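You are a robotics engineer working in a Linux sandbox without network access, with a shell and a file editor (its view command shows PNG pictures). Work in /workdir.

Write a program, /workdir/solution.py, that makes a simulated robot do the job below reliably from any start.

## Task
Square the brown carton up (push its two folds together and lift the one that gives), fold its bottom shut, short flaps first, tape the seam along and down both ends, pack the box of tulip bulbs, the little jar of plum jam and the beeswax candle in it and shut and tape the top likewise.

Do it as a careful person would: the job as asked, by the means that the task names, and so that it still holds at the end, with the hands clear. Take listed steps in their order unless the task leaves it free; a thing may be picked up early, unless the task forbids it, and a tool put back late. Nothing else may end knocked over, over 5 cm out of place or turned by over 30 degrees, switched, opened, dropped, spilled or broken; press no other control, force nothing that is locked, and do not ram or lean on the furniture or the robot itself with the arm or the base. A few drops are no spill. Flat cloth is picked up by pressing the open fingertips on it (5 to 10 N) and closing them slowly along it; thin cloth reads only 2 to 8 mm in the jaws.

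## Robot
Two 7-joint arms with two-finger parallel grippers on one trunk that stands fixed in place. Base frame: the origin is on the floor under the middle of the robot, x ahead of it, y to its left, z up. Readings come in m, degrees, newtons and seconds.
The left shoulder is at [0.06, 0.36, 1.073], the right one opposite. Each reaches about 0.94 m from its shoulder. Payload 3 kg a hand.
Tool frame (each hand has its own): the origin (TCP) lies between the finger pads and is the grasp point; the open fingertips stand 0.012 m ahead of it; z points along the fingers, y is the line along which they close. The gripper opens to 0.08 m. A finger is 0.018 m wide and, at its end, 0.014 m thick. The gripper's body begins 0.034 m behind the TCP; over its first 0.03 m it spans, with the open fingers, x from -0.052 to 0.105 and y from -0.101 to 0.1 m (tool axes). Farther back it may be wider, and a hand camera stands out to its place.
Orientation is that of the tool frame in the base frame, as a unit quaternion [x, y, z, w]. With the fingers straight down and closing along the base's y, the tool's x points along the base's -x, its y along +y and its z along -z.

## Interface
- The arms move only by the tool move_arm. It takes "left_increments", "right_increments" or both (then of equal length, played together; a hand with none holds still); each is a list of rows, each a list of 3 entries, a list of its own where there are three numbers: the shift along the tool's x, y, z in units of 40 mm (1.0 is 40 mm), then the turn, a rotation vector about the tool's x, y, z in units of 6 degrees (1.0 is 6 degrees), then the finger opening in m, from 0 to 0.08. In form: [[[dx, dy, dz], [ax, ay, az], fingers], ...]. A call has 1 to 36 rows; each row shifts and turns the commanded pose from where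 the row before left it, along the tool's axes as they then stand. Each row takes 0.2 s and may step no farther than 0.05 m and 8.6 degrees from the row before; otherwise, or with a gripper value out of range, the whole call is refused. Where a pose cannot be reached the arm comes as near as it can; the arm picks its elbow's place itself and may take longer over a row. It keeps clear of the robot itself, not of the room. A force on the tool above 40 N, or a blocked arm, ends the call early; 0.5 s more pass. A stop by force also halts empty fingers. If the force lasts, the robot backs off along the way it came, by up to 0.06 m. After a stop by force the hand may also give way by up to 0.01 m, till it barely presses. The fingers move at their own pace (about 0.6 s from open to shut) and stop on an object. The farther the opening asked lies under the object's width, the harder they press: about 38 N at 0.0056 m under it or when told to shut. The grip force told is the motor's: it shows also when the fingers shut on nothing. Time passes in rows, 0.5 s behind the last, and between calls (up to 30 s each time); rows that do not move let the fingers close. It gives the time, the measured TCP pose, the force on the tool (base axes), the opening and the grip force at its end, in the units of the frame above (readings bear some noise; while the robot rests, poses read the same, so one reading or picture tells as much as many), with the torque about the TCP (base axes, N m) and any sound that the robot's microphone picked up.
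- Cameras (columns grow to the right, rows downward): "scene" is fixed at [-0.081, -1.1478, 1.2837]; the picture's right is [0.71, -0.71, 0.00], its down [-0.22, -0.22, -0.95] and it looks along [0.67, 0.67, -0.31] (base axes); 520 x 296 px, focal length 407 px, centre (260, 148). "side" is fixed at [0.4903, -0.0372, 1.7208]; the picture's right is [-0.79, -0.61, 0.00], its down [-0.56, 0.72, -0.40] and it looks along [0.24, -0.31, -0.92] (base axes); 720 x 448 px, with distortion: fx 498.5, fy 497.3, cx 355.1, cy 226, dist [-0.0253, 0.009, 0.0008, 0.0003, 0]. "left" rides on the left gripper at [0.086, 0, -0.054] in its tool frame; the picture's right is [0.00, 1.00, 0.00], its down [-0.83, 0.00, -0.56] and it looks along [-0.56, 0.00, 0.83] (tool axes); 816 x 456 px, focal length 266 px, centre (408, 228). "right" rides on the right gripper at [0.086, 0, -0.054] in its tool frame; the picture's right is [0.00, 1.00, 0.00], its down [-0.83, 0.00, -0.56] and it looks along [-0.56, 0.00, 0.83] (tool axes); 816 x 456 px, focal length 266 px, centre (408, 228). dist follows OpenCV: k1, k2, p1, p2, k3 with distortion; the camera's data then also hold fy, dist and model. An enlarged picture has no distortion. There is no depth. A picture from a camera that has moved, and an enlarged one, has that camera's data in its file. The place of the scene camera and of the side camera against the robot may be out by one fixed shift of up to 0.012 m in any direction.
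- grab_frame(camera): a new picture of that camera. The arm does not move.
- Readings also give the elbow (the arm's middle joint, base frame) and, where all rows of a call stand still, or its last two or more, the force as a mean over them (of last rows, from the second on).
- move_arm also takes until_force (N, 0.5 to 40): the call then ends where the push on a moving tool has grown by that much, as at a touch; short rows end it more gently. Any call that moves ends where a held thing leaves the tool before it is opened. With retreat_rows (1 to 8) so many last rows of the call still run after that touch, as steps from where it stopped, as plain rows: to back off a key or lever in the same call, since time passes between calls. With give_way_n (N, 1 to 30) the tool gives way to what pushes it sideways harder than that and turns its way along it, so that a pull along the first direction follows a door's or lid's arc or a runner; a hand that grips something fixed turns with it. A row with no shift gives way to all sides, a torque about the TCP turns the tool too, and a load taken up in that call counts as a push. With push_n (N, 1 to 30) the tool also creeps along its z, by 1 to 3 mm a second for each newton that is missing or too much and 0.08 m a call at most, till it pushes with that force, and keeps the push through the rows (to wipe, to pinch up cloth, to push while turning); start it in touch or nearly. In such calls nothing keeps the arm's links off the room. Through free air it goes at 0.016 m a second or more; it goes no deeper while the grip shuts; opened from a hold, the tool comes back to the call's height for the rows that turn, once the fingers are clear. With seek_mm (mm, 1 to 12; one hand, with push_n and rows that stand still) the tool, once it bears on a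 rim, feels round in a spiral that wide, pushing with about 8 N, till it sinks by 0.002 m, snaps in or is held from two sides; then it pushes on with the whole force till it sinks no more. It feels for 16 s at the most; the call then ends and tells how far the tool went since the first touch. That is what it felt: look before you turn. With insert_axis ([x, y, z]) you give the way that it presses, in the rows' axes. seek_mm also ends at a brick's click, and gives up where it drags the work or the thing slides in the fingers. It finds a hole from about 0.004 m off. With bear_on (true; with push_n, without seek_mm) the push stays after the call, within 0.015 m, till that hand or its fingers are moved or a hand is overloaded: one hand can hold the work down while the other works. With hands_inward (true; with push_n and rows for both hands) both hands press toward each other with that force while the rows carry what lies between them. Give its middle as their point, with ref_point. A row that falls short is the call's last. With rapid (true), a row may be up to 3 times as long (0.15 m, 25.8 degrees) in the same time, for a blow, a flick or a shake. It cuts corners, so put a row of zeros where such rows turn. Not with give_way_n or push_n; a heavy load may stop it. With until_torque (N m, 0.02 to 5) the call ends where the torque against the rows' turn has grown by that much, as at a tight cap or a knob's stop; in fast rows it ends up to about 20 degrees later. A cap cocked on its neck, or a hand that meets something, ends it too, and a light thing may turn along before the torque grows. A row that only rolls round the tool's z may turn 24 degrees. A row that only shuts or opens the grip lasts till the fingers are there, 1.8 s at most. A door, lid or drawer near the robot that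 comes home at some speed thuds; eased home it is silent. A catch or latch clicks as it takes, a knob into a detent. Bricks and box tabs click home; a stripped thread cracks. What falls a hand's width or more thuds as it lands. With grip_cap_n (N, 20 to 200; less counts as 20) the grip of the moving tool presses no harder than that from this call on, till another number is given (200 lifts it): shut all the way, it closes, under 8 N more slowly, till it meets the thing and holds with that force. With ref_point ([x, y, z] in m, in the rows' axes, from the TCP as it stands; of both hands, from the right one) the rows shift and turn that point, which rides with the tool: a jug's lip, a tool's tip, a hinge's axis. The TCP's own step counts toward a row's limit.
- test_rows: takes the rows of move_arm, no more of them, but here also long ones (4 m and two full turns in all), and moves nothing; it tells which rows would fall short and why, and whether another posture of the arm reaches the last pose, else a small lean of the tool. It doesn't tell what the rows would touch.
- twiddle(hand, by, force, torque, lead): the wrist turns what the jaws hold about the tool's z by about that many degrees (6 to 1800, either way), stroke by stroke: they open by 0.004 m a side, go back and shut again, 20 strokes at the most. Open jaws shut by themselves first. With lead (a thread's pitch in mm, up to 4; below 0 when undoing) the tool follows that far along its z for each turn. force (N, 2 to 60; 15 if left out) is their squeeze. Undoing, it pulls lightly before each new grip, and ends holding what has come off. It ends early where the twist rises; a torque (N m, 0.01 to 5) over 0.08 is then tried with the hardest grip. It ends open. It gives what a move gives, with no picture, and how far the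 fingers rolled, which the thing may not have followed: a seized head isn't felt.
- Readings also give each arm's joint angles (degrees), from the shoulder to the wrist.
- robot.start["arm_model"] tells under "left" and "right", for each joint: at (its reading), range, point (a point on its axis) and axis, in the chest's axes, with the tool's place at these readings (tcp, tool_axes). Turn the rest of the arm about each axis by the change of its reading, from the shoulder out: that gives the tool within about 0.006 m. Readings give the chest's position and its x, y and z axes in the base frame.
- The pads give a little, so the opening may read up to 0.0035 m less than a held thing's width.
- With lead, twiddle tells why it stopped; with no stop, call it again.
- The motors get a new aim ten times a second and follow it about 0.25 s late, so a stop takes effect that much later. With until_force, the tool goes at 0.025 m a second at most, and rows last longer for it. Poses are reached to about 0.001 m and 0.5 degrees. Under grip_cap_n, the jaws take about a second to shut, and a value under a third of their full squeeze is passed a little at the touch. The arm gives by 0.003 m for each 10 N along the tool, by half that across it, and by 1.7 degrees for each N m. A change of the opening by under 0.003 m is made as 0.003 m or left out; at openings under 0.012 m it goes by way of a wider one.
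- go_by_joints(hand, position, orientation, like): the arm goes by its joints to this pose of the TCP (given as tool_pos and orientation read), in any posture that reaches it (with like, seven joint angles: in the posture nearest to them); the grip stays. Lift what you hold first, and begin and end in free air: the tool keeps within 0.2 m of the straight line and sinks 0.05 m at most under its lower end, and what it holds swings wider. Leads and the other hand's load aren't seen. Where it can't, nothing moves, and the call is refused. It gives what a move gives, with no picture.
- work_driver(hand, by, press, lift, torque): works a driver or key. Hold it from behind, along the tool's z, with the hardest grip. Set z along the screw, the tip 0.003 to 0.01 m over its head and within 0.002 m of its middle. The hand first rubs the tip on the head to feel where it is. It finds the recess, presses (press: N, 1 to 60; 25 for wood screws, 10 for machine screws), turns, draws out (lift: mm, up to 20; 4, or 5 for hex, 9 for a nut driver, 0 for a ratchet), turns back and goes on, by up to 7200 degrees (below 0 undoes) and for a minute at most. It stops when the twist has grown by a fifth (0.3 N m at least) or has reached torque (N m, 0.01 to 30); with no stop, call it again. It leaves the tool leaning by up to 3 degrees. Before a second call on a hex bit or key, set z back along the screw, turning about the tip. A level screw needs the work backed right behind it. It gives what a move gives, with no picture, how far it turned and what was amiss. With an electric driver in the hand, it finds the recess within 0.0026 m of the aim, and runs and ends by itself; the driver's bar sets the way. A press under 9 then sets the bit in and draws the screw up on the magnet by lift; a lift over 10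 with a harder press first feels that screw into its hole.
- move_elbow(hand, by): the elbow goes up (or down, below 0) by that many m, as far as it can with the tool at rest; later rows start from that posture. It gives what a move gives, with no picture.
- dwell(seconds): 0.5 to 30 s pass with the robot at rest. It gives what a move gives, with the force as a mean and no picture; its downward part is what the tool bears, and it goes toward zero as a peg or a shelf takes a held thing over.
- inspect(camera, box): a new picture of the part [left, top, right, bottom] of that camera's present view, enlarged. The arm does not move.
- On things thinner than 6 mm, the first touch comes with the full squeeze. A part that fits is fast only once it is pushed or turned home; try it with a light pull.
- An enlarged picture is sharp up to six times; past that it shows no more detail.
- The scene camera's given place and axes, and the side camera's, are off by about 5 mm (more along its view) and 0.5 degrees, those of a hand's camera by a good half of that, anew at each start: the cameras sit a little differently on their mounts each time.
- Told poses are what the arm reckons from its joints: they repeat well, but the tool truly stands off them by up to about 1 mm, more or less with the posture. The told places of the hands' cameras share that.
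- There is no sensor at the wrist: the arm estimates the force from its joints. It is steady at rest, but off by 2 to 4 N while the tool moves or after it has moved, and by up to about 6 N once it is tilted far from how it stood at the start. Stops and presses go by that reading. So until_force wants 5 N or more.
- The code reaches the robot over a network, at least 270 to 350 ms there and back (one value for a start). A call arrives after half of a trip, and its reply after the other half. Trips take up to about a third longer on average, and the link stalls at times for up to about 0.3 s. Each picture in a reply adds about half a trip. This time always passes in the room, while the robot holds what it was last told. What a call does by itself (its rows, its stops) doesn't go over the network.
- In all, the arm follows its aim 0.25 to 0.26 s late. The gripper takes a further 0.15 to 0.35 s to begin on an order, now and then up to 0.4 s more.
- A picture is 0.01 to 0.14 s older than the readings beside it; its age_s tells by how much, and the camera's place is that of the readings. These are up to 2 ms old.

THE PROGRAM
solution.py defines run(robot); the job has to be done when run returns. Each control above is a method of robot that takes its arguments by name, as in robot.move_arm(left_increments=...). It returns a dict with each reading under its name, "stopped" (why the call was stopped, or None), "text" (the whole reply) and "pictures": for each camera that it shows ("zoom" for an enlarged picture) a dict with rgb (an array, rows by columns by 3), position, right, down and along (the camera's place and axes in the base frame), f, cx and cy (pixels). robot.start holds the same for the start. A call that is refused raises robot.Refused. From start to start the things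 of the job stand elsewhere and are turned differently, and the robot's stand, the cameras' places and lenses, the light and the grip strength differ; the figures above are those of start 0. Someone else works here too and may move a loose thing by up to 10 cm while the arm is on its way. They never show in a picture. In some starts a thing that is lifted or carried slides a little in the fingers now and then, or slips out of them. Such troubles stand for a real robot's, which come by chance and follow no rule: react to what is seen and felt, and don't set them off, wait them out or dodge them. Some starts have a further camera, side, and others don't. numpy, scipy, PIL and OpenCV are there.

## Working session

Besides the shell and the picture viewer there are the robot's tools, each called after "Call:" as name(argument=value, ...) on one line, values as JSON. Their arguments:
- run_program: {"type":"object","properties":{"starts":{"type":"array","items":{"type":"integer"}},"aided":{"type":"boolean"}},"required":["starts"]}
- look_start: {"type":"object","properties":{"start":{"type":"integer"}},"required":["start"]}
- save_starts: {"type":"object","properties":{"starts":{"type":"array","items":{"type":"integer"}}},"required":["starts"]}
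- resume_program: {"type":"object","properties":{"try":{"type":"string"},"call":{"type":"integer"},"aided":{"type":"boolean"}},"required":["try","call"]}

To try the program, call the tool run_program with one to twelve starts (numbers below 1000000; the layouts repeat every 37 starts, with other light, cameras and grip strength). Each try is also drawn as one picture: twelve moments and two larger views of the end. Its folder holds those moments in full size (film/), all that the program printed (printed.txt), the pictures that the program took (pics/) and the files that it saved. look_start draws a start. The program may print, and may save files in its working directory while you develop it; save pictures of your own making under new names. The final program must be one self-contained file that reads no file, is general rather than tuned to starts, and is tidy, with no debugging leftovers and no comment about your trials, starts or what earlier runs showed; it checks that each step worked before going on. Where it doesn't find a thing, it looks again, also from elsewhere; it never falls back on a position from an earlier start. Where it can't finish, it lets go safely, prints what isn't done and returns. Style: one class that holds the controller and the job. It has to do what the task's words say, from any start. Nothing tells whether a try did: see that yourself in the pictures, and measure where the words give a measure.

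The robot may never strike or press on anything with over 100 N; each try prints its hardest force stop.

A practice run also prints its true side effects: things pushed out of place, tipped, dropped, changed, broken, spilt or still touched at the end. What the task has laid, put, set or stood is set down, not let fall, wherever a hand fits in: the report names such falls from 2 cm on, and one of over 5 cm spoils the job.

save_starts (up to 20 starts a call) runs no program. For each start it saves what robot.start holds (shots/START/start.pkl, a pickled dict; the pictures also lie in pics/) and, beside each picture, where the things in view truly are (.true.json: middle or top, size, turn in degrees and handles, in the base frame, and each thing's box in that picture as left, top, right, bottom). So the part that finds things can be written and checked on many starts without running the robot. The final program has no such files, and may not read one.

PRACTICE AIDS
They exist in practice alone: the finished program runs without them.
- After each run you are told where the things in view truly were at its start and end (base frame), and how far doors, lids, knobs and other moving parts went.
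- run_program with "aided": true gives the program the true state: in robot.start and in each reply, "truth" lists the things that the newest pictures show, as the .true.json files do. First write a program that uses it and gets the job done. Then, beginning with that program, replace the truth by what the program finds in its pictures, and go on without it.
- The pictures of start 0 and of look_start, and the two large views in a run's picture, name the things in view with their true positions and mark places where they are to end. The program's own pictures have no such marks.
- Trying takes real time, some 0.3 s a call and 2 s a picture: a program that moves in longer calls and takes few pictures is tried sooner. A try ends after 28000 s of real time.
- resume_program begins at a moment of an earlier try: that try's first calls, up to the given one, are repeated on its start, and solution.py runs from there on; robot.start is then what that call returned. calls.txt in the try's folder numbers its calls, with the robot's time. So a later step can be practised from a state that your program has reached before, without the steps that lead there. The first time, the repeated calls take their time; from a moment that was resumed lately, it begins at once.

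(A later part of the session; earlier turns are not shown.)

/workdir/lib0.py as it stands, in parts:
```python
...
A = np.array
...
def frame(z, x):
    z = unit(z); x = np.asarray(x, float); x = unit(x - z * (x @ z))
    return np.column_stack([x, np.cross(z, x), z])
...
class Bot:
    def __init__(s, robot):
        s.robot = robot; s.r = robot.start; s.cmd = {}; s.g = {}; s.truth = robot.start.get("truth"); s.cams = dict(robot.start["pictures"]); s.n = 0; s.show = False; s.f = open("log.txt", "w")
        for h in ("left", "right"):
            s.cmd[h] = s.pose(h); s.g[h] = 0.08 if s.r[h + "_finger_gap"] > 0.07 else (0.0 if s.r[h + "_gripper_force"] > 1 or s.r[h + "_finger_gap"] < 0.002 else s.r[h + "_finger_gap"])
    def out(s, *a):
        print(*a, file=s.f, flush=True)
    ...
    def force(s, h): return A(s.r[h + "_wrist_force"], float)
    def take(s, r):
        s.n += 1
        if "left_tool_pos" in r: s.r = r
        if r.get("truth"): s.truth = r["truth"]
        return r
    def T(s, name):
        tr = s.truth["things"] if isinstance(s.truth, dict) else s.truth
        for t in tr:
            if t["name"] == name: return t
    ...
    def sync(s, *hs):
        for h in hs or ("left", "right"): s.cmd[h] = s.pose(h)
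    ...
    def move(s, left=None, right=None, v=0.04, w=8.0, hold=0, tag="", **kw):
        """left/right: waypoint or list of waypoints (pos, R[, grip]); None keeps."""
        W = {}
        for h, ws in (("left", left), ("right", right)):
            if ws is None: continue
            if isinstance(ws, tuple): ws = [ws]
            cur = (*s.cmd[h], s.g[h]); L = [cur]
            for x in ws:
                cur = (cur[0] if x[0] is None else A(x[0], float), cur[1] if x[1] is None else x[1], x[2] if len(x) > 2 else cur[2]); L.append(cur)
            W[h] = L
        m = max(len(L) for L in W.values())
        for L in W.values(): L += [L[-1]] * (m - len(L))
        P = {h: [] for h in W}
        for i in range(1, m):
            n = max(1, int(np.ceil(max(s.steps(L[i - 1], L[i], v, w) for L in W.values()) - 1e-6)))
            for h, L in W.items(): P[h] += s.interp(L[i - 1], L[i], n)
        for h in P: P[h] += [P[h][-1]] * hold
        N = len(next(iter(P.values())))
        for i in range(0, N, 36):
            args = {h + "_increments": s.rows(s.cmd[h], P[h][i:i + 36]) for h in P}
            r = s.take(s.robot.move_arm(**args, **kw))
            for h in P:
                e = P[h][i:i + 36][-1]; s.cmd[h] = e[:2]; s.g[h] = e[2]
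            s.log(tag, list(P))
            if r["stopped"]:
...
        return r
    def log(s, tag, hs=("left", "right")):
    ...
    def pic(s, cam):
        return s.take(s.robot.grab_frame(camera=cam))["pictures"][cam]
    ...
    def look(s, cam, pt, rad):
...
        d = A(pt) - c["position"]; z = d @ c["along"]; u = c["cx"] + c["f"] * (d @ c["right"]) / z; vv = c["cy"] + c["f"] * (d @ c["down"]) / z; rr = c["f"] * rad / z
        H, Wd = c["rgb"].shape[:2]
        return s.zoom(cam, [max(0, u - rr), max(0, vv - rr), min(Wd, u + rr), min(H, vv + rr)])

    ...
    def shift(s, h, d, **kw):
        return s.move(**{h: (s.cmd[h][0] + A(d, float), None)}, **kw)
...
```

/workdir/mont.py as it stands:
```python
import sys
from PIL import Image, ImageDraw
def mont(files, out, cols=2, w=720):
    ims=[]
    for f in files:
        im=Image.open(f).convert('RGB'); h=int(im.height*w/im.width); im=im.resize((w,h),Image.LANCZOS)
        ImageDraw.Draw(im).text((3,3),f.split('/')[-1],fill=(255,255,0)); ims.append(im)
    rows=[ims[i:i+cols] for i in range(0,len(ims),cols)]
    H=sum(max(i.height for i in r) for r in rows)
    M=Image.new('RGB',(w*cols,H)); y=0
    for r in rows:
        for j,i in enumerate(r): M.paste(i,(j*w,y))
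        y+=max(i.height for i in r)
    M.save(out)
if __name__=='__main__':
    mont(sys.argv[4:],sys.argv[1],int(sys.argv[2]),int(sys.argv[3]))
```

```bash
cd /workdir; d=$(ls -d runs/* | tail -1); cut -c1-330 $d/log.txt
```

```text
#1 t53 at |L p(704 -63 787) e(0 0 1) F(-0.9 0.0 0.6) T(0.1 -0.1 -0.0) g0.0 |R p(642 -458 784) e(0 0 1) F(-0.2 -0.4 0.0) T(0.0 0.0 0.1) g0.0 >> ton(683 -197 772) y-99.0 t0 wall 2 b[LRFB 0 -0 ? 0] t[LRFB 0 ? 0 0]
#2 t55 Lin |L p(700 -88 787) e(-0 1 0) F(-1.0 -0.2 1.3) T(0.2 0.0 0.0) g0.0 >> ton(683 -197 772) y-99.0 t0 wall 2 b[LRFB 0 -0 0 0] t[LRFB 0 ? 0 ?]
#3 t57 Rin |R p(645 -437 784) e(-1 -8 1) F(-1.0 -0.3 0.5) T(0.0 -0.0 0.1) g0.0 STOP row 8 (right hand): the force on the tool changed by as much as  >> ton(685 -191 772) y-99.0 t0 wall 2 b[LRFB 0 -0 0 0] t[LRFB 0 ? 0 0]
0.2490155292733901
#4 t59 arc6 |R p(646 -435 799) e(0 -0 0) F(0.9 0.2 -2.3) T(-0.1 0.2 0.1) g0.0 >> ton(685 -191 772) y-99.0 t0 wall 2 b[LRFB 0 -0 0 0] t[LRFB 0 ? 0 0]
#4 t59 L |L p(701 -86 788) e(1 3 1) F(-0.8 0.1 2.0) T(0.1 -0.1 -0.0) g0.0 >> ton(685 -191 772) y-99.0 t0 wall 2 b[LRFB 0 -0 0 0] t[LRFB 0 ? 0 0]
#5 t61 arc20 |R p(646 -428 832) e(-0 -0 -0) F(1.7 -0.4 -0.2) T(-0.1 0.2 0.2) g0.0 >> ton(685 -191 772) y-99.0 t0 wall 2 b[LRFB 0 -0 0 0] t[LRFB 0 ? 0 0]
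#5 t61 L |L p(701 -86 787) e(1 3 1) F(-0.7 -0.4 1.9) T(0.1 -0.1 -0.0) g0.0 >> ton(685 -191 772) y-99.0 t0 wall 2 b[LRFB 0 -0 0 0] t[LRFB 0 ? 0 0]
#6 t64 arc40 |R p(651 -404 874) e(1 -0 -1) F(0.2 -1.9 -1.5) T(0.2 0.1 0.0) g0.0 >> ton(685 -191 772) y-99.0 t0 wall 2 b[LRFB 0 -0 0 0] t[LRFB 0 ? 0 0]
#6 t64 L |L p(701 -86 787) e(1 3 1) F(-0.9 -0.5 1.3) T(0.1 -0.1 -0.0) g0.0 >> ton(685 -191 772) y-99.0 t0 wall 2 b[LRFB 0 -0 0 0] t[LRFB 0 ? 0 0]
#7 t66 arc60 |R p(657 -368 905) e(1 -1 -0) F(0.0 -1.7 -1.1) T(0.1 0.0 0.3) g0.0 >> ton(685 -191 772) y-99.0 t0 wall 2 b[LRFB 0 -0 0 0] t[LRFB 0 ? 0 0]
#7 t66 L |L p(701 -86 787) e(1 3 1) F(-0.8 -0.4 1.2) T(0.1 -0.1 -0.0) g0.0 >> ton(685 -191 772) y-99.0 t0 wall 2 b[LRFB 0 -0 0 0] t[LRFB 0 ? 0 0]
#8 t69 arc80 |R p(664 -322 922) e(0 -1 -0) F(0.6 -0.8 -0.6) T(0.1 0.0 0.2) g0.0 >> ton(685 -191 772) y-99.0 t0 wall 2 b[LRFB 0 -0 0 0] t[LRFB 0 ? 0 0]
#8 t69 L |L p(701 -86 787) e(1 3 1) F(-0.7 -0.6 1.0) T(0.1 -0.1 -0.0) g0.0 >> ton(685 -191 772) y-99.0 t0 wall 2 b[LRFB 0 -0 0 0] t[LRFB 0 ? 0 0]
#9 t71 arc90 |R p(667 -298 924) e(-0 -0 0) F(0.1 -1.4 0.1) T(0.1 0.0 0.1) g0.0 >> ton(685 -191 772) y-99.0 t0 wall 2 b[LRFB 0 -0 0 0] t[LRFB 0 ? 0 0]
#9 t71 L |L p(701 -86 787) e(1 3 1) F(-0.7 -0.6 1.0) T(0.1 -0.1 -0.0) g0.0 >> ton(685 -191 772) y-99.0 t0 wall 2 b[LRFB 0 -0 0 0] t[LRFB 0 ? 0 0]
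```

```bash
cd /workdir; python3 - <<'EOF'
s=open('lib0.py').read()
s=s.replace("s.sync(*P); break","s.sync(); break")
s=s.replace('c = s.robot.start["pictures"].get(cam) or s.cams[cam]','c = s.cams.get(cam) if cam in ("scene", "side") else None\n        if c is None: c = s.cams[cam] = s.pic(cam)')
s=s.replace('s.n = 0; s.show','s.cams = dict(robot.start["pictures"]); s.n = 0; s.show')
open('lib0.py','w').write(s)
EOF
cat > e1.py <<'EOF'
def run(robot):
    b = Bot(robot); b.show=True
    c=b.T("brown carton"); yaw=np.radians(c["yaw"]); a=A([np.cos(yaw),np.sin(yaw),0]); C=A([*c["centre"][:2],0.77])
    t=np.radians(48); RL=frame(a*np.sin(t)-Z*np.cos(t),a+Z)
    RR=frame(-Z,a)
    pl=C-a*0.135+Z*0.0165; pr=C+a*0.265+Z*0.0135
    b.move(left=[(pl+Z*0.1,RL,0.0),(pl,RL)],right=[(pr+Z*0.1,RR,0.0),(pr,RR)],tag="at")
    b.shift("left",a*0.026,v=0.01,tag="Lin")
    b.shift("right",-a*0.03,until_force=8,v=0.004,tag="Rin")
    for i in range(3):
        b.shift("right",-a*0.002,tag="pre",hold=2); b.log("L",["left"])
    c=b.T("brown carton"); C=A([*c["centre"][:2],0.77])
    p0=b.cmd["right"][0].copy(); b.out((p0-C)@a)
    for als in ([2,4,6],[9,12,16,20],[25,30,35,40],[45,50,55,60],[65,70,75,80],[85,90]):
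        b.move(right=[(p0+0.14*(a*(np.cos(np.radians(x))-1)+Z*np.sin(np.radians(x))),None) for x in als],v=0.01,tag="arc%d"%als[-1],hold=2)
    b.log("L",["left"])
    b.look("scene",C+Z*0.07,0.2)
    b.shift("right",a*0.06,v=0.01,tag="release")
    b.shift("right",a*0.06+Z*0.1,v=0.01,tag="release")
    for i in range(2): b.take(robot.dwell(seconds=4)); b.log("dwell",[])
EOF
cat lib0.py e1.py > solution.py
```

```text
(no output)
```

Call:
resume_program(try="007_start0", call=20, aided=true)

```text
start 0: the program ran to its end; ended at 91 s after 18 calls; force stops 1, the hardest at 43 N; side effects: none; picture: runs/009_start0/film.png
truly, at the start (base frame, m): brown carton middle [0.69, -0.28, 0.772], turned -90.0 degrees; box of tulip bulbs middle [0.597, -0.059, 0.791], turned 96.0 degrees; brown carton inside top [0.648, -0.28, 0.843], turned -90.0 degrees; little jar of plum jam middle [0.69, -0.595, 0.804], turned -90.0 degrees; beeswax candle middle [0.73, -0.1, 0.797], turned -90.0 degrees; brown carton back bottom flap middle [0.607, -0.42, 0.781], turned to 0.0 degrees (shut 90.0, open 0.0); brown carton right bottom flap middle [0.611, -0.45, 0.774], turned to -0.0 degrees (shut 90.0, open 0.0); brown carton left bottom flap middle [0.611, -0.25, 0.778], turned to 0.0 degrees (shut 90.0, open 0.0); brown carton front bottom flap middle [0.607, -0.28, 0.772], turned to 0.0 degrees (shut 90.0, open 0.0); brown carton left wall middle [0.69, -0.25, 0.778], turned to 2.0 degrees (shut 90.0, open 0.0); brown carton back wall middle [0.69, -0.42, 0.781], turned to 178.0 degrees (shut 90.0, open 0.0); brown carton right wall middle [0.69, -0.45, 0.774], turned to 2.0 degrees (shut 90.0, open 0.0)
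truly, at the end (base frame, m): brown carton middle [0.692, -0.172, 0.772], turned -99.0 degrees; box of tulip bulbs middle [0.58, 0.09, 0.791], turned 96.0 degrees; brown carton inside top [0.651, -0.165, 0.843], turned -99.0 degrees; little jar of plum jam middle [0.569, -0.621, 0.804], turned -90.0 degrees; beeswax candle middle [0.76, 0.09, 0.797], turned -80.0 degrees; brown carton left wall middle [0.697, -0.142, 0.778], turned to 2.0 degrees (shut 90.0, open 0.0); brown carton left top flap middle [0.776, -0.155, 0.778], turned to 0.1 degrees (shut 90.0, open 0.0); brown carton left bottom flap middle [0.618, -0.129, 0.778], turned to 0.1 degrees (shut 90.0, open 0.0); brown carton front top flap middle [0.775, -0.185, 0.772], turned to 0.0 degrees (shut 90.0, open 0.0); brown carton front bottom flap middle [0.61, -0.158, 0.772], turned to 0.0 degrees (shut 90.0, open 0.0); brown carton back wall middle [0.67, -0.31, 0.781], turned to 178.0 degrees (shut 90.0, open 0.0); brown carton back top flap middle [0.753, -0.323, 0.78], turned to 0.4 degrees (shut 90.0, open 0.0); brown carton back bottom flap middle [0.587, -0.297, 0.78], turned to 0.3 degrees (shut 90.0, open 0.0); brown carton right wall middle [0.665, -0.34, 0.774], turned to 2.0 degrees (shut 90.0, open 0.0); checked napkin middle [0.969, 0.016, 0.807], its own corners [[1.05, -0.079, 0.783], [0.895, 0.055, 0.775], [1.008, 0.097, 0.775], [1.03, 0.073, 0.775]], 23% lying open; brown carton right bottom flap middle [0.586, -0.327, 0.774], turned to 0.1 degrees (shut 90.0, open 0.0)
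truly, parts that move: brown carton back bottom flap turns from 90 (shut) to 0 (open) degrees: 0 at the start, 0 to 0.4 on the way, 0.3 at the end; brown carton right bottom flap turns from 90 (shut) to 0 (open) degrees: -0 at the start, -0.1 to 0.1 on the way, 0.1 at the end; brown carton left bottom flap turns from 90 (shut) to 0 (open) degrees: 0 at the start, 0 to 0.1 on the way, 0.1 at the end; brown carton front bottom flap turns from 90 (shut) to 0 (open) degrees: 0 at the start, 0 to 0 on the way, 0 at the end; brown carton left wall turns from 90 (shut) to 0 (open) degrees: 2 at the start, 2 to 2 on the way, 2 at the end; brown carton back wall turns from 90 (shut) to 0 (open) degrees: 178 at the start, 178 to 178 on the way, 178 at the end; brown carton right wall turns from 90 (shut) to 0 (open) degrees: 2 at the start, 2 to 2 on the way, 2 at the end; brown carton front top flap turns from 90 (shut) to 0 (open) degrees: 0 at the start, 0 to 0 on the way, 0 at the end
```

```bash
cd /workdir; d=$(ls -d runs/* | tail -1); cut -c1-330 $d/log.txt
```

```text
#1 t53 at |L p(704 -63 787) e(0 0 1) F(-0.9 0.0 0.6) T(0.1 -0.1 -0.0) g0.0 |R p(642 -458 784) e(0 0 1) F(-0.2 -0.4 0.0) T(0.0 0.0 0.1) g0.0 >> ton(683 -197 772) y-99.0 t0 wall 2 b[LRFB 0 -0 ? 0] t[LRFB 0 ? 0 0]
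#2 t55 Lin |L p(700 -88 787) e(-0 1 0) F(-1.0 -0.2 1.3) T(0.2 0.0 0.0) g0.0 >> ton(683 -197 772) y-99.0 t0 wall 2 b[LRFB 0 -0 0 0] t[LRFB 0 ? 0 ?]
#3 t57 Rin |R p(645 -437 784) e(-1 -8 1) F(-1.0 -0.3 0.5) T(0.0 -0.0 0.1) g0.0 STOP row 8 (right hand): the force on the tool changed by as much as  >> ton(685 -191 772) y-99.0 t0 wall 2 b[LRFB 0 -0 0 0] t[LRFB 0 ? 0 0]
#4 t58 pre |R p(646 -436 785) e(0 -1 0) F(-1.0 -3.2 -0.2) T(0.0 0.0 0.2) g0.0 >> ton(685 -190 772) y-99.0 t0 wall 2 b[LRFB 0 -0 0 0] t[LRFB 0 ? 0 0]
#4 t58 L |L p(701 -86 788) e(0 1 -0) F(-0.6 0.2 2.5) T(0.1 -0.1 -0.0) g0.0 >> ton(685 -190 772) y-99.0 t0 wall 2 b[LRFB 0 -0 0 0] t[LRFB 0 ? 0 0]
#5 t60 pre |R p(646 -434 785) e(-0 -1 0) F(-0.4 -4.5 -0.7) T(-0.0 0.1 0.2) g0.0 >> ton(685 -189 772) y-99.0 t0 wall 2 b[LRFB 0 -0 0 0] t[LRFB 0 ? 0 0]
#5 t60 L |L p(702 -84 788) e(1 2 0) F(-0.2 2.1 2.6) T(0.2 -0.1 -0.0) g0.0 >> ton(685 -189 772) y-99.0 t0 wall 2 b[LRFB 0 -0 0 0] t[LRFB 0 ? 0 0]
#6 t61 pre |R p(646 -433 785) e(-0 -2 1) F(-1.5 -5.7 -1.1) T(0.0 0.0 0.1) g0.0 >> ton(686 -188 772) y-99.0 t0 wall 2 b[LRFB 0 -0 0 0] t[LRFB 0 ? 0 0]
#6 t61 L |L p(702 -84 788) e(1 3 0) F(-0.1 3.0 2.7) T(0.2 -0.1 -0.1) g0.0 >> ton(686 -188 772) y-99.0 t0 wall 2 b[LRFB 0 -0 0 0] t[LRFB 0 ? 0 0]
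0.2461350287602157
#7 t63 arc6 |R p(646 -432 800) e(0 -2 0) F(0.1 -6.8 -0.7) T(0.0 0.2 0.1) g0.0 >> ton(686 -188 776) y-99.0 t2 wall 2 b[LRFB 0 -0 0 0] t[LRFB 0 ? 0 0]
#8 t65 arc20 |R p(647 -427 833) e(-0 -4 1) F(-1.2 -10.8 -1.0) T(0.0 0.1 0.1) g0.0 >> ton(687 -185 786) y-99.0 t8 wall 2 b[LRFB 0 -0 0 0] t[LRFB 0 ? 0 0]
#9 t68 arc40 |R p(651 -410 878) e(-0 -11 3)/0.8 F(-4.2 -23.9 4.6) T(-0.1 -0.0 0.1) g0.0 >> ton(690 -175 799) y-99.0 t16 wall 2 b[LRFB 0 -0 0 0] t[LRFB 0 ? 0 0]
#10 t70 arc60 |R p(654 -392 903) e(-3 -31 -3)/1.2 F(0.2 -0.6 0.9) T(0.0 0.1 0.2) g9.9 STOP row 7 (right hand): the force on the tool passed its limit at 43 TXT stops so far: 1, the hardest at 43 N >> ton(692 -172 772) y-99.0 t0 wall 2 b[LRFB 0 -0 0 0] t[LRFB 0 ? 0 0]
#11 t73 arc80 |R p(664 -318 923) e(0 -1 0) F(-0.2 -2.3 -0.4) T(0.1 -0.1 0.1) g0.0 TXT stops so far: 1, the hardest at 43 N >> ton(692 -172 772) y-99.0 t0 wall 2 b[LRFB 0 0 0 0] t[LRFB 0 ? 0 0]
#12 t75 arc90 |R p(668 -294 925) e(0 -1 1) F(0.6 -1.0 -0.7) T(0.0 0.1 0.2) g0.0 TXT stops so far: 1, the hardest at 43 N >> ton(692 -172 772) y-99.0 t0 wall 2 b[LRFB 0 0 0 0] t[LRFB 0 ? 0 0]
#12 t75 L |L p(709 -68 789) e(0 1 -1) F(-0.3 -1.4 2.4) T(0.3 0.1 -0.2) g0.0 TXT stops so far: 1, the hardest at 43 N >> ton(692 -172 772) y-99.0 t0 wall 2 b[LRFB 0 0 0 0] t[LRFB 0 ? 0 0]
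#15 t78 release |R p(659 -353 925) e(1 -1 0) F(-0.2 0.9 -0.4) T(-0.1 0.1 0.1) g0.0 TXT stops so far: 1, the hardest at 43 N >> ton(692 -172 772) y-99.0 t0 wall 2 b[LRFB 0 0 0 0] t[LRFB 0 0 0 0]
#16 t81 release |R p(649 -412 1025) e(0 -1 1) F(-0.6 -0.3 -1.4) T(0.0 -0.0 0.1) g0.0 TXT stops so far: 1, the hardest at 43 N >> ton(692 -172 772) y-99.0 t0 wall 2 b[LRFB 0 0 0 0] t[LRFB 0 ? 0 0]
#17 t86 dwell TXT stops so far: 1, the hardest at 43 N >> ton(692 -172 772) y-99.0 t0 wall 2 b[LRFB 0 0 0 0] t[LRFB 0 ? 0 0]
#18 t91 dwell TXT stops so far: 1, the hardest at 43 N >> ton(692 -172 772) y-99.0 t0 wall 2 b[LRFB 0 0 0 0] t[LRFB 0 ? 0 0]
```

```bash
cd /workdir; cat > e1.py <<'EOF'
def run(robot):
    b = Bot(robot); b.show=True
    def geo():
        c=b.T("brown carton"); yaw=np.radians(c["yaw"]); return A([np.cos(yaw),np.sin(yaw),0]), A([*c["centre"][:2],0.77])
    first=True
    for tl,hl,tr,hr in [(0,0.001,0,0.001),(10,0.0005,25,0.0005),(0,0.001,-12,0.001)]:
        a,C=geo(); b.out("== trial",tl,hl,tr,hr)
        def place(d,t,h,fold):
            t=np.radians(t); R=frame(d*np.sin(t)-Z*np.cos(t),d+0.01*Z if t>0.3 else -d)
            return fold-d*(0.012*abs(np.sin(t))+0.009*np.cos(t))+Z*(0.012*np.cos(t)+0.009*abs(np.sin(t))+h),R
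        pl,RL=place(a,tl,hl,C-0.1*a); pr,RR=place(-a,tr,hr,C+0.24*a)
        RR=frame(RR[:,2],a)
        b.move(left=[(pl-a*0.015+Z*0.04,RL,0.0),(pl-a*0.015,RL),(pl,RL)],right=[(pr+a*0.015+Z*0.04,RR,0.0),(pr+a*0.015,RR),(pr,RR)],tag="at")
        if first:
            b.look("right",C+0.24*a+Z*0.008,0.03); b.look("left",C-0.1*a+Z*0.005,0.03); first=False
        for i in range(6):
            r=b.move(left=(b.cmd["left"][0]+a*0.003,None),right=(b.cmd["right"][0]-a*0.003,None),v=0.002,tag="in")
            if r["stopped"] or abs(b.force("right")@a)>31: break
        b.move(left=[(pl-a*0.015,RL),(pl-a*0.015+Z*0.04,RL)],right=[(pr+a*0.015,RR),(pr+a*0.015+Z*0.04,RR)],tag="off")
EOF
cat lib0.py e1.py > solution.py; cat > lg <<'EOF'
#!/bin/bash
cd /workdir; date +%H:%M; d=$(ls -d runs/* | tail -1); echo $d
sed -e 's/ TXT stops so far[^>]*//' $d/log.txt | sed -e "${1:-s/a/a/}" | cut -c1-${2:-300}
EOF
chmod +x lg
```

```text
(no output)
```

Call:
resume_program(try="007_start0", call=20, aided=true)

```text
start 0: the program ran to its end; ended at 84 s after 28 calls; force stops 3, the hardest at 40 N; side effects: none; picture: runs/010_start0/film.png
truly, at the start (base frame, m): brown carton middle [0.69, -0.28, 0.772], turned -90.0 degrees; box of tulip bulbs middle [0.597, -0.059, 0.791], turned 96.0 degrees; brown carton inside top [0.648, -0.28, 0.843], turned -90.0 degrees; little jar of plum jam middle [0.69, -0.595, 0.804], turned -90.0 degrees; beeswax candle middle [0.73, -0.1, 0.797], turned -90.0 degrees; brown carton back bottom flap middle [0.607, -0.42, 0.781], turned to 0.0 degrees (shut 90.0, open 0.0); brown carton right bottom flap middle [0.611, -0.45, 0.774], turned to -0.0 degrees (shut 90.0, open 0.0); brown carton left bottom flap middle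 [0.611, -0.25, 0.778], turned to 0.0 degrees (shut 90.0, open 0.0); brown carton front bottom flap middle [0.607, -0.28, 0.772], turned to 0.0 degrees (shut 90.0, open 0.0); brown carton left wall middle [0.69, -0.25, 0.778], turned to 2.0 degrees (shut 90.0, open 0.0); brown carton back wall middle [0.69, -0.42, 0.781], turned to 178.0 degrees (shut 90.0, open 0.0); brown carton right wall middle [0.69, -0.45, 0.774], turned to 2.0 degrees (shut 90.0, open 0.0)
truly, at the end (base frame, m): brown carton middle [0.684, -0.198, 0.772], turned -99.0 degrees; box of tulip bulbs middle [0.58, 0.09, 0.791], turned 96.0 degrees; brown carton inside top [0.642, -0.191, 0.843], turned -99.0 degrees; little jar of plum jam middle [0.569, -0.621, 0.804], turned -90.0 degrees; beeswax candle middle [0.76, 0.09, 0.797], turned -80.0 degrees; brown carton left wall middle [0.688, -0.168, 0.778], turned to 2.0 degrees (shut 90.0, open 0.0); brown carton right wall middle [0.656, -0.366, 0.774], turned to 2.0 degrees (shut 90.0, open 0.0); brown carton left bottom flap middle [0.609, -0.156, 0.778], turned to 0.0 degrees (shut 90.0, open 0.0); brown carton left top flap middle [0.767, -0.181, 0.778], turned to 0.0 degrees (shut 90.0, open 0.0); brown carton back wall middle [0.661, -0.336, 0.781], turned to 178.0 degrees (shut 90.0, open 0.0); brown carton right bottom flap middle [0.577, -0.353, 0.774], turned to -0.0 degrees (shut 90.0, open 0.0); brown carton right top flap middle [0.735, -0.379, 0.774], turned to -0.0 degrees (shut 90.0, open 0.0); brown carton front bottom flap middle [0.601, -0.185, 0.772], turned to 0.0 degrees (shut 90.0, open 0.0); brown carton back bottom flap middle [0.578, -0.323, 0.781], turned to 0.0 degrees (shut 90.0, open 0.0); brown carton back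 top flap middle [0.744, -0.35, 0.781], turned to 0.0 degrees (shut 90.0, open 0.0); brown carton front top flap middle [0.766, -0.211, 0.772], turned to 0.0 degrees (shut 90.0, open 0.0)
truly, parts that move: brown carton back bottom flap turns from 90 (shut) to 0 (open) degrees: 0 at the start, 0 to 0 on the way, 0 at the end; brown carton right bottom flap turns from 90 (shut) to 0 (open) degrees: -0 at the start, -0 to -0 on the way, -0 at the end; brown carton left bottom flap turns from 90 (shut) to 0 (open) degrees: 0 at the start, 0 to 0 on the way, 0 at the end; brown carton front bottom flap turns from 90 (shut) to 0 (open) degrees: 0 at the start, 0 to 0 on the way, 0 at the end; brown carton left wall turns from 90 (shut) to 0 (open) degrees: 2 at the start, 2 to 2 on the way, 2 at the end; brown carton back wall turns from 90 (shut) to 0 (open) degrees: 178 at the start, 178 to 178 on the way, 178 at the end; brown carton right wall turns from 90 (shut) to 0 (open) degrees: 2 at the start, 2 to 2 on the way, 2 at the end; brown carton front top flap turns from 90 (shut) to 0 (open) degrees: 0 at the start, 0 to 0 on the way, 0 at the end
```

```bash
cd /workdir; ./lg 's/ b\[.*//;s/ T([^)]*)//g'; d=$(ls -d runs/* | tail -1); python3 mont.py tmp/m.png 2 600 $(ls $d/pics/*zoom.png | tail -2)
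```

```text
02:36
runs/010_start0
== trial 0 0.001 0 0.001
#1 t52 at |L p(702 -74 782) e(2 15 -1) F(0.6 0.8 -1.0) g19.8 |R p(641 -451 783) e(-3 -8 -0) F(-0.4 -0.4 -0.7) g9.4 STOP row 13 (left hand): the force on the tool passed its limit at 40>> ton(683 -197 772) y-99.0 t0 wall 2
#6 t55 in |L p(701 -79 783) e(-1 -2 0) F(-0.8 0.8 0.3) g4.2 |R p(642 -451 783) e(-0 -3 -0) F(-1.0 -0.2 -0.1) g0.0>> ton(683 -197 772) y-99.0 t0 wall 2
#7 t56 in |L p(701 -82 783) e(-0 -1 1) F(-0.8 0.8 -0.6) g0.0 |R p(641 -448 783) e(-1 -3 -0) F(0.2 -1.8 0.7) g0.0>> ton(683 -197 772) y-99.0 t0 wall 2
#8 t58 in |L p(700 -84 782) e(-0 -1 -0) F(-0.8 1.3 1.6) g0.0 |R p(643 -445 783) e(-0 -3 -0) F(0.5 -1.2 0.2) g0.0>> ton(683 -197 772) y-99.0 t0 wall 2
#9 t59 in |L p(700 -88 782) e(-1 -1 -0) F(0.3 0.3 0.6) g0.0 |R p(643 -441 783) e(-0 -2 -0) F(0.4 -1.3 -0.7) g0.0>> ton(683 -196 772) y-99.0 t0 wall 2
#10 t60 in |L p(700 -88 783) e(1 1 0) F(0.2 4.9 0.1) g0.0 |R p(643 -441 783) e(-0 -5 -0) F(-0.4 -6.1 0.4) g0.0>> ton(683 -196 772) y-99.0 t0 wall 2
#11 t61 in |L p(701 -89 782) e(2 4 0) F(0.9 10.5 0.4) g0.0 |R p(643 -441 783) e(-1 -8 0) F(-2.6 -11.1 -0.4) g0.0>> ton(684 -196 772) y-99.0 t0 wall 2
#12 t62 off |L p(702 -76 823) e(-1 -1 0) F(-0.8 -0.9 0.2) g0.0 |R p(642 -460 823) e(-0 -3 -0) F(0.3 -1.3 0.2) g0.0>> ton(684 -196 772) y-99.0 t0 wall 2
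== trial 10 0.0005 25 0.0005
#13 t65 at |L p(702 -74 784) e(1 12 0)/0.8 F(-0.1 -0.2 0.6) g0.0 |R p(641 -461 786) e(-3 -15 1) F(1.2 0.0 -1.4) g0.0 STOP row 6 (left hand): the force on the tool passed its limit at 40 >> ton(684 -196 772) y-99.0 t0 wall 2
#14 t66 in |L p(701 -77 784) e(-0 1 -0) F(-0.2 0.1 0.1) g0.0 |R p(641 -458 786) e(-0 0 -0) F(0.5 -1.6 -0.6) g0.0>> ton(684 -196 772) y-99.0 t0 wall 2
#15 t67 in |L p(701 -80 784) e(-0 0 -0) F(-0.3 -0.2 0.2) g0.0 |R p(642 -454 786) e(-0 1 -0) F(0.6 -2.4 -0.2) g0.0>> ton(684 -196 772) y-99.0 t0 wall 2
#16 t68 in |L p(700 -83 784) e(-0 1 0) F(0.2 -0.6 -0.1) g0.0 |R p(642 -452 786) e(0 0 0) F(0.0 -1.8 -0.4) g0.0>> ton(684 -196 772) y-99.0 t0 wall 2
#17 t69 in |L p(700 -86 784) e(0 0 -0) F(0.2 -0.7 0.1) g0.0 |R p(643 -449 786) e(0 0 0) F(1.2 -1.4 -0.1) g0.0>> ton(684 -196 772) y-99.0 t0 wall 2
#18 t70 in |L p(700 -88 784) e(0 1 -0) F(0.3 0.4 0.7) g0.0 |R p(643 -447 786) e(0 -1 0) F(0.4 -2.4 -1.3) g0.0>> ton(683 -198 772) y-99.0 t0 wall 2
#19 t72 in |L p(701 -89 784) e(2 3 -0) F(-0.8 6.5 1.4) g0.0 |R p(644 -447 787) e(-0 -3 1) F(-1.3 -8.7 -1.0) g0.0>> ton(684 -198 772) y-99.0 t0 wall 2
#20 t73 off |L p(703 -71 822) e(-0 1 -2) F(1.4 -0.1 -1.2) g0.0 |R p(642 -461 826) e(-1 0 0) F(0.1 -0.5 -1.1) g0.0>> ton(683 -197 772) y-99.0 t0 wall 2
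== trial 0 0.001 -12 0.001
#21 t75 at |L p(702 -76 784) e(2 14 1) F(0.3 -1.3 1.0) g0.0 |R p(642 -456 787) e(-2 -11 2) F(1.3 0.0 -0.3) g0.0 STOP row 7 (left hand): the force on the tool passed its limit at 40 >> ton(683 -197 772) y-99.0 t0 wall 2
#22 t76 in |L p(701 -78 782) e(-0 -0 -2) F(0.0 0.0 -0.2) g0.0 |R p(641 -454 787) e(-1 -1 0) F(0.8 0.4 0.0) g0.0>> ton(683 -197 772) y-99.0 t0 wall 2
#23 t78 in |L p(700 -81 783) e(-0 0 -1) F(0.4 0.4 0.1) g0.0 |R p(641 -451 787) e(-1 -1 0) F(-0.5 -1.2 -0.3) g0.0>> ton(683 -197 772) y-99.0 t0 wall 2
#24 t79 in |L p(700 -84 782) e(0 0 -2) F(-1.2 0.1 0.2) g0.0 |R p(642 -449 786) e(-1 -2 -0) F(-0.8 -0.5 0.1) g0.0>> ton(683 -197 772) y-99.0 t0 wall 2
#25 t80 in |L p(700 -87 783) e(0 0 -1) F(-1.3 0.9 -0.1) g0.0 |R p(643 -445 786) e(-0 -1 -0) F(0.7 -1.2 0.3) g0.0>> ton(683 -197 772) y-99.0 t0 wall 2
#26 t81 in |L p(700 -90 783) e(0 0 -1) F(-1.1 0.0 0.4) g0.0 |R p(643 -442 787) e(-1 -1 0) F(-0.6 -1.4 -0.1) g0.0>> ton(684 -198 772) y-99.0 t0 wall 2
#27 t82 in |L p(700 -91 783) e(1 3 -1) F(-0.4 5.1 0.7) g0.0 |R p(643 -442 787) e(-2 -4 0) F(-1.6 -7.0 0.8) g0.0>> ton(684 -198 772) y-99.0 t0 wall 2
#28 t84 off |L p(702 -74 821) e(-0 0 -2) F(-0.8 -1.2 -0.7) g0.0 |R p(641 -461 824) e(-1 -1 -0) F(1.7 0.7 -0.8) g0.0>> ton(684 -198 772) y-99.0 t0 wall 2
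```

View /workdir/tmp/m.png

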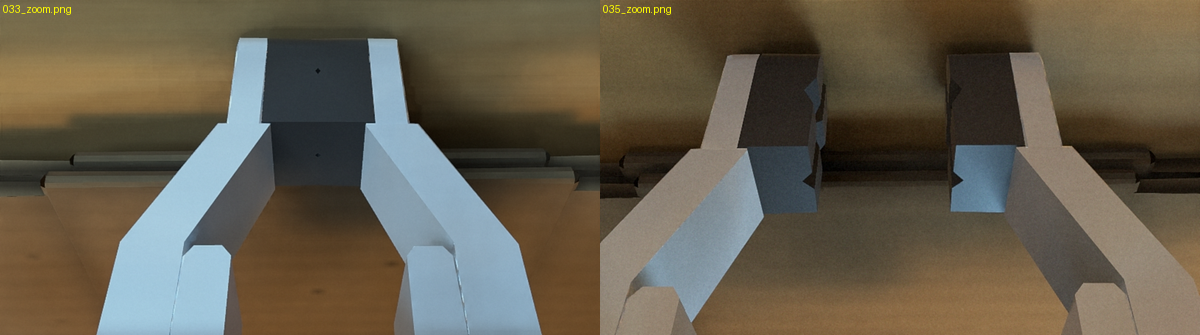

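```bash
cd /workdir; cat > e1.py <<'EOF'
def run(robot):
    b = Bot(robot); b.show=True
    def geo():
        c=b.T("brown carton"); yaw=np.radians(c["yaw"]); return A([np.cos(yaw),np.sin(yaw),0]), A([*c["centre"][:2],0.77])
    for tl,hl,tr,hr in [(0,0.002,0,0.002),(10,0.0015,25,0.0015),(0,0.002,-12,0.002),(25,0.0015,25,0.0015)]:
        a,C=geo(); b.out("== trial",tl,hl,tr,hr)
        def place(d,t,h,fold):
            t=np.radians(t); R=frame(d*np.sin(t)-Z*np.cos(t),-d)
            return fold-d*(0.012*abs(np.sin(t))+0.009*np.cos(t))+Z*(0.012*np.cos(t)+0.009*abs(np.sin(t))+h),R
        pl,RL=place(a,tl,hl,C-0.1*a); pr,RR=place(-a,tr,hr,C+0.24*a)
        b.move(left=[(pl-a*0.012+Z*0.04,RL,0.0),(pl-a*0.012+Z*0.015,RL)],right=[(pr+a*0.012+Z*0.04,RR,0.0),(pr+a*0.012+Z*0.015,RR)],tag="at",hold=2)
        b.move(left=[(pl-a*0.012,RL),(pl+a*0.004,RL)],right=[(pr+a*0.012,RR),(pr-a*0.004,RR)],v=0.004,tag="dn")
        for i in range(4):
            r=b.move(left=(b.cmd["left"][0]+a*0.004,None),right=(b.cmd["right"][0]-a*0.004,None),v=0.002,tag="in")
            if r["stopped"] or abs(b.force("right")@a)>29: break
        b.move(left=[(pl-a*0.015+Z*0.002,RL),(pl-a*0.015+Z*0.04,RL)],right=[(pr+a*0.015+Z*0.002,RR),(pr+a*0.015+Z*0.04,RR)],v=0.01,tag="off")
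EOF
cat lib0.py e1.py > solution.py
```

```text
(no output)
```

Call:
resume_program(try="007_start0", call=20, aided=true)

```text
start 0: the program ran to its end; ended at 97 s after 27 calls; force stops 0; side effects: none; picture: runs/011_start0/film.png
truly, at the start (base frame, m): brown carton middle [0.69, -0.28, 0.772], turned -90.0 degrees; box of tulip bulbs middle [0.597, -0.059, 0.791], turned 96.0 degrees; brown carton inside top [0.648, -0.28, 0.843], turned -90.0 degrees; little jar of plum jam middle [0.69, -0.595, 0.804], turned -90.0 degrees; beeswax candle middle [0.73, -0.1, 0.797], turned -90.0 degrees; brown carton back bottom flap middle [0.607, -0.42, 0.781], turned to 0.0 degrees (shut 90.0, open 0.0); brown carton right bottom flap middle [0.611, -0.45, 0.774], turned to -0.0 degrees (shut 90.0, open 0.0); brown carton left bottom flap middle [0.611, -0.25, 0.778], turned to 0.0 degrees (shut 90.0, open 0.0); brown carton front bottom flap middle [0.607, -0.28, 0.772], turned to 0.0 degrees (shut 90.0, open 0.0); brown carton left wall middle [0.69, -0.25, 0.778], turned to 2.0 degrees (shut 90.0, open 0.0); brown carton back wall middle [0.69, -0.42, 0.781], turned to 178.0 degrees (shut 90.0, open 0.0); brown carton right wall middle [0.69, -0.45, 0.774], turned to 2.0 degrees (shut 90.0, open 0.0)
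truly, at the end (base frame, m): brown carton middle [0.684, -0.173, 0.772], turned -98.0 degrees; box of tulip bulbs middle [0.58, 0.09, 0.791], turned 96.0 degrees; brown carton inside top [0.643, -0.167, 0.843], turned -98.0 degrees; little jar of plum jam middle [0.569, -0.621, 0.804], turned -90.0 degrees; beeswax candle middle [0.76, 0.09, 0.797], turned -80.0 degrees; brown carton left wall middle [0.689, -0.143, 0.778], turned to 2.0 degrees (shut 90.0, open 0.0); brown carton left top flap middle [0.768, -0.154, 0.778], turned to 0.0 degrees (shut 90.0, open 0.0); brown carton left bottom flap middle [0.61, -0.131, 0.778], turned to 0.0 degrees (shut 90.0, open 0.0); brown carton right wall middle [0.66, -0.341, 0.774], turned to 2.0 degrees (shut 90.0, open 0.0); brown carton front top flap middle [0.767, -0.185, 0.772], turned to 0.0 degrees (shut 90.0, open 0.0); brown carton front bottom flap middle [0.601, -0.161, 0.772], turned to 0.0 degrees (shut 90.0, open 0.0); brown carton right bottom flap middle [0.581, -0.329, 0.774], turned to -0.0 degrees (shut 90.0, open 0.0); brown carton right top flap middle [0.739, -0.352, 0.774], turned to -0.0 degrees (shut 90.0, open 0.0); brown carton back wall middle [0.664, -0.311, 0.781], turned to 178.0 degrees (shut 90.0, open 0.0); light swift arm middle [0.602, -0.525, 0.679], turned -90.0 degrees; brown carton back bottom flap middle [0.581, -0.299, 0.781], turned to 0.0 degrees (shut 90.0, open 0.0)
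truly, parts that move: brown carton back bottom flap turns from 90 (shut) to 0 (open) degrees: 0 at the start, 0 to 0 on the way, 0 at the end; brown carton right bottom flap turns from 90 (shut) to 0 (open) degrees: -0 at the start, -0 to -0 on the way, -0 at the end; brown carton left bottom flap turns from 90 (shut) to 0 (open) degrees: 0 at the start, 0 to 0 on the way, 0 at the end; brown carton front bottom flap turns from 90 (shut) to 0 (open) degrees: 0 at the start, 0 to 0 on the way, 0 at the end; brown carton left wall turns from 90 (shut) to 0 (open) degrees: 2 at the start, 2 to 3.4 on the way, 2 at the end; brown carton back wall turns from 90 (shut) to 0 (open) degrees: 178 at the start, 176.6 to 178 on the way, 178 at the end; brown carton right wall turns from 90 (shut) to 0 (open) degrees: 2 at the start, 2 to 3.4 on the way, 2 at the end; brown carton front top flap turns from 90 (shut) to 0 (open) degrees: 0 at the start, 0 to 0 on the way, 0 at the end
```

```bash
cd /workdir; ./lg 's/ b\[.*//;s/ T([^)]*)//g;/ at /d;/ off /d'
```

```text
02:38
runs/011_start0
== trial 0 0.002 0 0.002
#2 t55 dn |L p(701 -90 784) e(1 4 -0) F(1.0 6.8 -0.1) g0.0 |R p(644 -442 785) e(-0 -3 1) F(-0.8 -7.8 -1.5) g0.0 >> ton(683 -197 772) y-99.0 t0 wall 2
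#3 t56 in |L p(702 -90 784) e(3 7 -0)/0.7 F(1.5 14.8 1.4) g0.0 |R p(645 -442 785) e(-1 -7 1)/0.7 F(-2.5 -15.9 -0.5) g0.0 >> ton(684 -197 772) y-99.0 t0 wall 2
#4 t57 in |L p(703 -90 784) e(5 11 0)/1.0 F(1.1 21.2 2.9) g0.0 |R p(644 -442 785) e(-2 -11 1)/0.8 F(-2.9 -21.7 -0.5) g0.0 >> ton(685 -197 772) y-99.0 t0 wall 2
#5 t58 in |L p(704 -90 784) e(6 15 0)/1.4 F(2.2 29.5 4.4) g0.0 |R p(644 -442 785) e(-2 -14 1)/1.1 F(-4.8 -30.4 -0.6) g0.0 >> ton(686 -197 772) y-100.0 t0 wall 2
== trial 10 0.0015 25 0.0015
#8 t65 dn |L p(700 -88 784) e(1 4 -1) F(0.1 5.4 -1.3) g0.0 |R p(643 -446 787) e(0 -3 1) F(-1.0 -7.2 -0.7) g0.0 >> ton(682 -197 772) y-99.0 t0 wall 2
#9 t66 in |L p(700 -88 784) e(2 7 -1) F(1.5 12.4 -1.1) g0.0 |R p(643 -446 788) e(-0 -7 1) F(-1.3 -12.9 -1.8) g0.0 >> ton(683 -197 772) y-99.0 t0 wall 2
#10 t68 in |L p(701 -89 784) e(4 10 -1) F(2.5 18.7 -1.0) g0.0 |R p(644 -446 787) e(-0 -11 1)/0.7 F(-2.7 -19.1 -1.7) g0.0 >> ton(684 -197 772) y-99.0 t0 wall 2
#11 t69 in |L p(703 -89 784) e(6 14 -1)/0.9 F(3.3 26.0 1.3) g0.0 |R p(644 -446 788) e(-0 -14 2)/0.9 F(-3.0 -26.3 -1.5) g0.0 >> ton(685 -197 772) y-99.0 t0 wall 3
#12 t70 in |L p(704 -90 784) e(7 17 -1)/1.1 F(3.8 32.7 2.1) g0.0 |R p(646 -446 789) e(0 -19 3)/1.2 F(-4.7 -33.7 -0.7) g0.0 >> ton(686 -198 772) y-99.0 t0 wall 3
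== trial 0 0.002 -12 0.002
#15 t77 dn |L p(698 -91 784) e(0 2 -0) F(-0.2 3.2 1.3) g0.0 |R p(642 -443 786) e(0 -2 1) F(-0.9 -5.3 0.7) g0.0 >> ton(681 -198 772) y-99.0 t0 wall 2
#16 t78 in |L p(699 -92 784) e(2 6 -0) F(0.2 10.4 0.7) g0.0 |R p(642 -443 786) e(-1 -5 0) F(-1.5 -10.7 0.3) g0.0 >> ton(682 -199 772) y-99.0 t0 wall 2
#17 t80 in |L p(700 -92 784) e(4 9 -0)/0.8 F(2.2 17.8 1.5) g0.0 |R p(643 -442 786) e(-1 -9 1) F(-3.8 -17.8 2.5) g0.0 >> ton(683 -199 772) y-99.0 t0 wall 2
#18 t81 in |L p(701 -92 784) e(5 13 -0)/1.1 F(1.7 25.9 3.3) g0.0 |R p(643 -442 786) e(-1 -13 1)/0.8 F(-4.3 -25.7 2.7) g0.0 >> ton(684 -199 772) y-99.0 t0 wall 2
#19 t82 in |L p(702 -92 784) e(7 17 -0)/1.5 F(2.3 33.1 4.4) g0.0 |R p(642 -442 786) e(-3 -17 1)/0.9 F(-5.4 -32.6 2.6) g0.0 >> ton(684 -199 772) y-100.0 t0 wall 2
== trial 25 0.0015 25 0.0015
#22 t90 dn |L p(698 -89 786) e(-0 1 0) F(0.3 0.1 1.5) g0.0 |R p(642 -445 787) e(-0 -1 0) F(0.2 -2.5 -0.3) g0.0 >> ton(681 -196 772) y-99.0 t0 wall 2
#23 t91 in |L p(699 -91 788) e(1 3 1) F(-0.1 4.9 4.6) g0.0 |R p(642 -444 787) e(-1 -4 1) F(-1.1 -8.2 -0.9) g0.0 >> ton(682 -195 772) y-99.0 t0 wall 2
#24 t92 in |L p(699 -92 789) e(2 6 3) F(1.1 7.3 4.8) g0.0 |R p(643 -442 788) e(-0 -6 1) F(-0.9 -11.0 -1.5) g0.0 >> ton(682 -193 772) y-99.0 t0 wall 2
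#25 t93 in |L p(699 -95 790) e(3 7 4) F(1.5 13.5 7.3) g0.0 |R p(644 -442 788) e(0 -9 2) F(-2.0 -18.0 -1.2) g0.0 >> ton(683 -192 772) y-99.0 t0 wall 2
#26 t94 in |L p(700 -96 792) e(4 10 6)/0.8 F(0.4 17.2 10.7) g0.0 |R p(644 -440 788) e(-0 -11 2)/0.8 F(-2.8 -21.6 -1.1) g0.0 >> ton(684 -191 772) y-99.0 t0 wall 2
```

```bash
cd /workdir; cat > e1.py <<'EOF'
def run(robot):
    b = Bot(robot); b.show=True
    def geo():
        c=b.T("brown carton"); yaw=np.radians(c["yaw"]); return A([np.cos(yaw),np.sin(yaw),0]), A([*c["centre"][:2],0.77])
    for tl,hl,tr,hr in [(10,0.0015,25,0.0015)]:
        a,C=geo(); b.out("== trial",tl,hl,tr,hr)
        def place(d,t,h,fold):
            t=np.radians(t); R=frame(d*np.sin(t)-Z*np.cos(t),-d)
            return fold-d*(0.012*abs(np.sin(t))+0.009*np.cos(t))+Z*(0.012*np.cos(t)+0.009*abs(np.sin(t))+h),R
        pl,RL=place(a,tl,hl,C-0.1*a); pr,RR=place(-a,tr,hr,C+0.24*a)
        b.move(left=[(pl-a*0.012+Z*0.04,RL,0.0),(pl-a*0.012+Z*0.015,RL)],right=[(pr+a*0.012+Z*0.04,RR,0.0),(pr+a*0.012+Z*0.015,RR)],tag="at",hold=2)
        b.move(left=[(pl-a*0.012,RL),(pl+a*0.008,RL)],right=[(pr+a*0.012,RR),(pr-a*0.008,RR)],v=0.004,tag="dn")
        b.shift("right",Z*0.01,v=0.003,tag="lift")
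        for i in range(8):
            r=b.move(left=(b.cmd["left"][0]+a*0.002,None),right=(b.cmd["right"][0]-a*0.003+Z*0.008,None),v=0.002,tag="in")
            if r["stopped"] or abs(b.force("right")@a)>35: break
        b.look("scene",C+Z*0.05+a*0.07,0.2)
EOF
cat lib0.py e1.py > solution.py
```

```text
(no output)
```

Call:
resume_program(try="007_start0", call=20, aided=true)

```text
start 0: the program ran to its end; ended at 72 s after 13 calls; force stops 0; side effects: pc carton left is still touched; picture: runs/012_start0/film.png
truly, at the start (base frame, m): brown carton middle [0.69, -0.28, 0.772], turned -90.0 degrees; box of tulip bulbs middle [0.597, -0.059, 0.791], turned 96.0 degrees; brown carton inside top [0.648, -0.28, 0.843], turned -90.0 degrees; little jar of plum jam middle [0.69, -0.595, 0.804], turned -90.0 degrees; beeswax candle middle [0.73, -0.1, 0.797], turned -90.0 degrees; brown carton back bottom flap middle [0.607, -0.42, 0.781], turned to 0.0 degrees (shut 90.0, open 0.0); brown carton right bottom flap middle [0.611, -0.45, 0.774], turned to -0.0 degrees (shut 90.0, open 0.0); brown carton left bottom flap middle [0.611, -0.25, 0.778], turned to 0.0 degrees (shut 90.0, open 0.0); brown carton front bottom flap middle [0.607, -0.28, 0.772], turned to 0.0 degrees (shut 90.0, open 0.0); brown carton left wall middle [0.69, -0.25, 0.778], turned to 2.0 degrees (shut 90.0, open 0.0); brown carton back wall middle [0.69, -0.42, 0.781], turned to 178.0 degrees (shut 90.0, open 0.0); brown carton right wall middle [0.69, -0.45, 0.774], turned to 2.0 degrees (shut 90.0, open 0.0)
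truly, at the end (base frame, m): brown carton middle [0.68, -0.221, 0.772], turned -99.0 degrees; box of tulip bulbs middle [0.58, 0.09, 0.791], turned 96.0 degrees; brown carton inside top [0.639, -0.214, 0.844], turned -99.0 degrees; little jar of plum jam middle [0.569, -0.621, 0.804], turned -90.0 degrees; beeswax candle middle [0.76, 0.09, 0.797], turned -80.0 degrees; brown carton left wall middle [0.685, -0.191, 0.778], turned to 2.0 degrees (shut 90.0, open 0.0); brown carton right wall middle [0.653, -0.389, 0.774], turned to 2.0 degrees (shut 90.0, open 0.0); brown carton back wall middle [0.658, -0.359, 0.781], turned to 178.0 degrees (shut 90.0, open 0.0); brown carton left bottom flap middle [0.606, -0.178, 0.778], turned to 0.0 degrees (shut 90.0, open 0.0); brown carton left top flap middle [0.764, -0.204, 0.778], turned to 0.0 degrees (shut 90.0, open 0.0); brown carton right top flap middle [0.732, -0.401, 0.774], turned to -0.0 degrees (shut 90.0, open 0.0); brown carton right bottom flap middle [0.574, -0.376, 0.774], turned to -0.0 degrees (shut 90.0, open 0.0); brown carton back top flap middle [0.741, -0.372, 0.781], turned to 0.0 degrees (shut 90.0, open 0.0); brown carton back bottom flap middle [0.575, -0.345, 0.781], turned to 0.0 degrees (shut 90.0, open 0.0); brown carton front bottom flap middle [0.598, -0.207, 0.772], turned to 0.0 degrees (shut 90.0, open 0.0); brown carton front top flap middle [0.763, -0.234, 0.772], turned to 0.0 degrees (shut 90.0, open 0.0)
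truly, parts that move: brown carton back bottom flap turns from 90 (shut) to 0 (open) degrees: 0 at the start, 0 to 0 on the way, 0 at the end; brown carton right bottom flap turns from 90 (shut) to 0 (open) degrees: -0 at the start, -0 to -0 on the way, -0 at the end; brown carton left bottom flap turns from 90 (shut) to 0 (open) degrees: 0 at the start, 0 to 0 on the way, 0 at the end; brown carton front bottom flap turns from 90 (shut) to 0 (open) degrees: 0 at the start, 0 to 0 on the way, 0 at the end; brown carton left wall turns from 90 (shut) to 0 (open) degrees: 2 at the start, 2 to 2 on the way, 2 at the end; brown carton back wall turns from 90 (shut) to 0 (open) degrees: 178 at the start, 178 to 178 on the way, 178 at the end; brown carton right wall turns from 90 (shut) to 0 (open) degrees: 2 at the start, 2 to 2 on the way, 2 at the end; brown carton front top flap turns from 90 (shut) to 0 (open) degrees: 0 at the start, 0 to 0 on the way, 0 at the end
```

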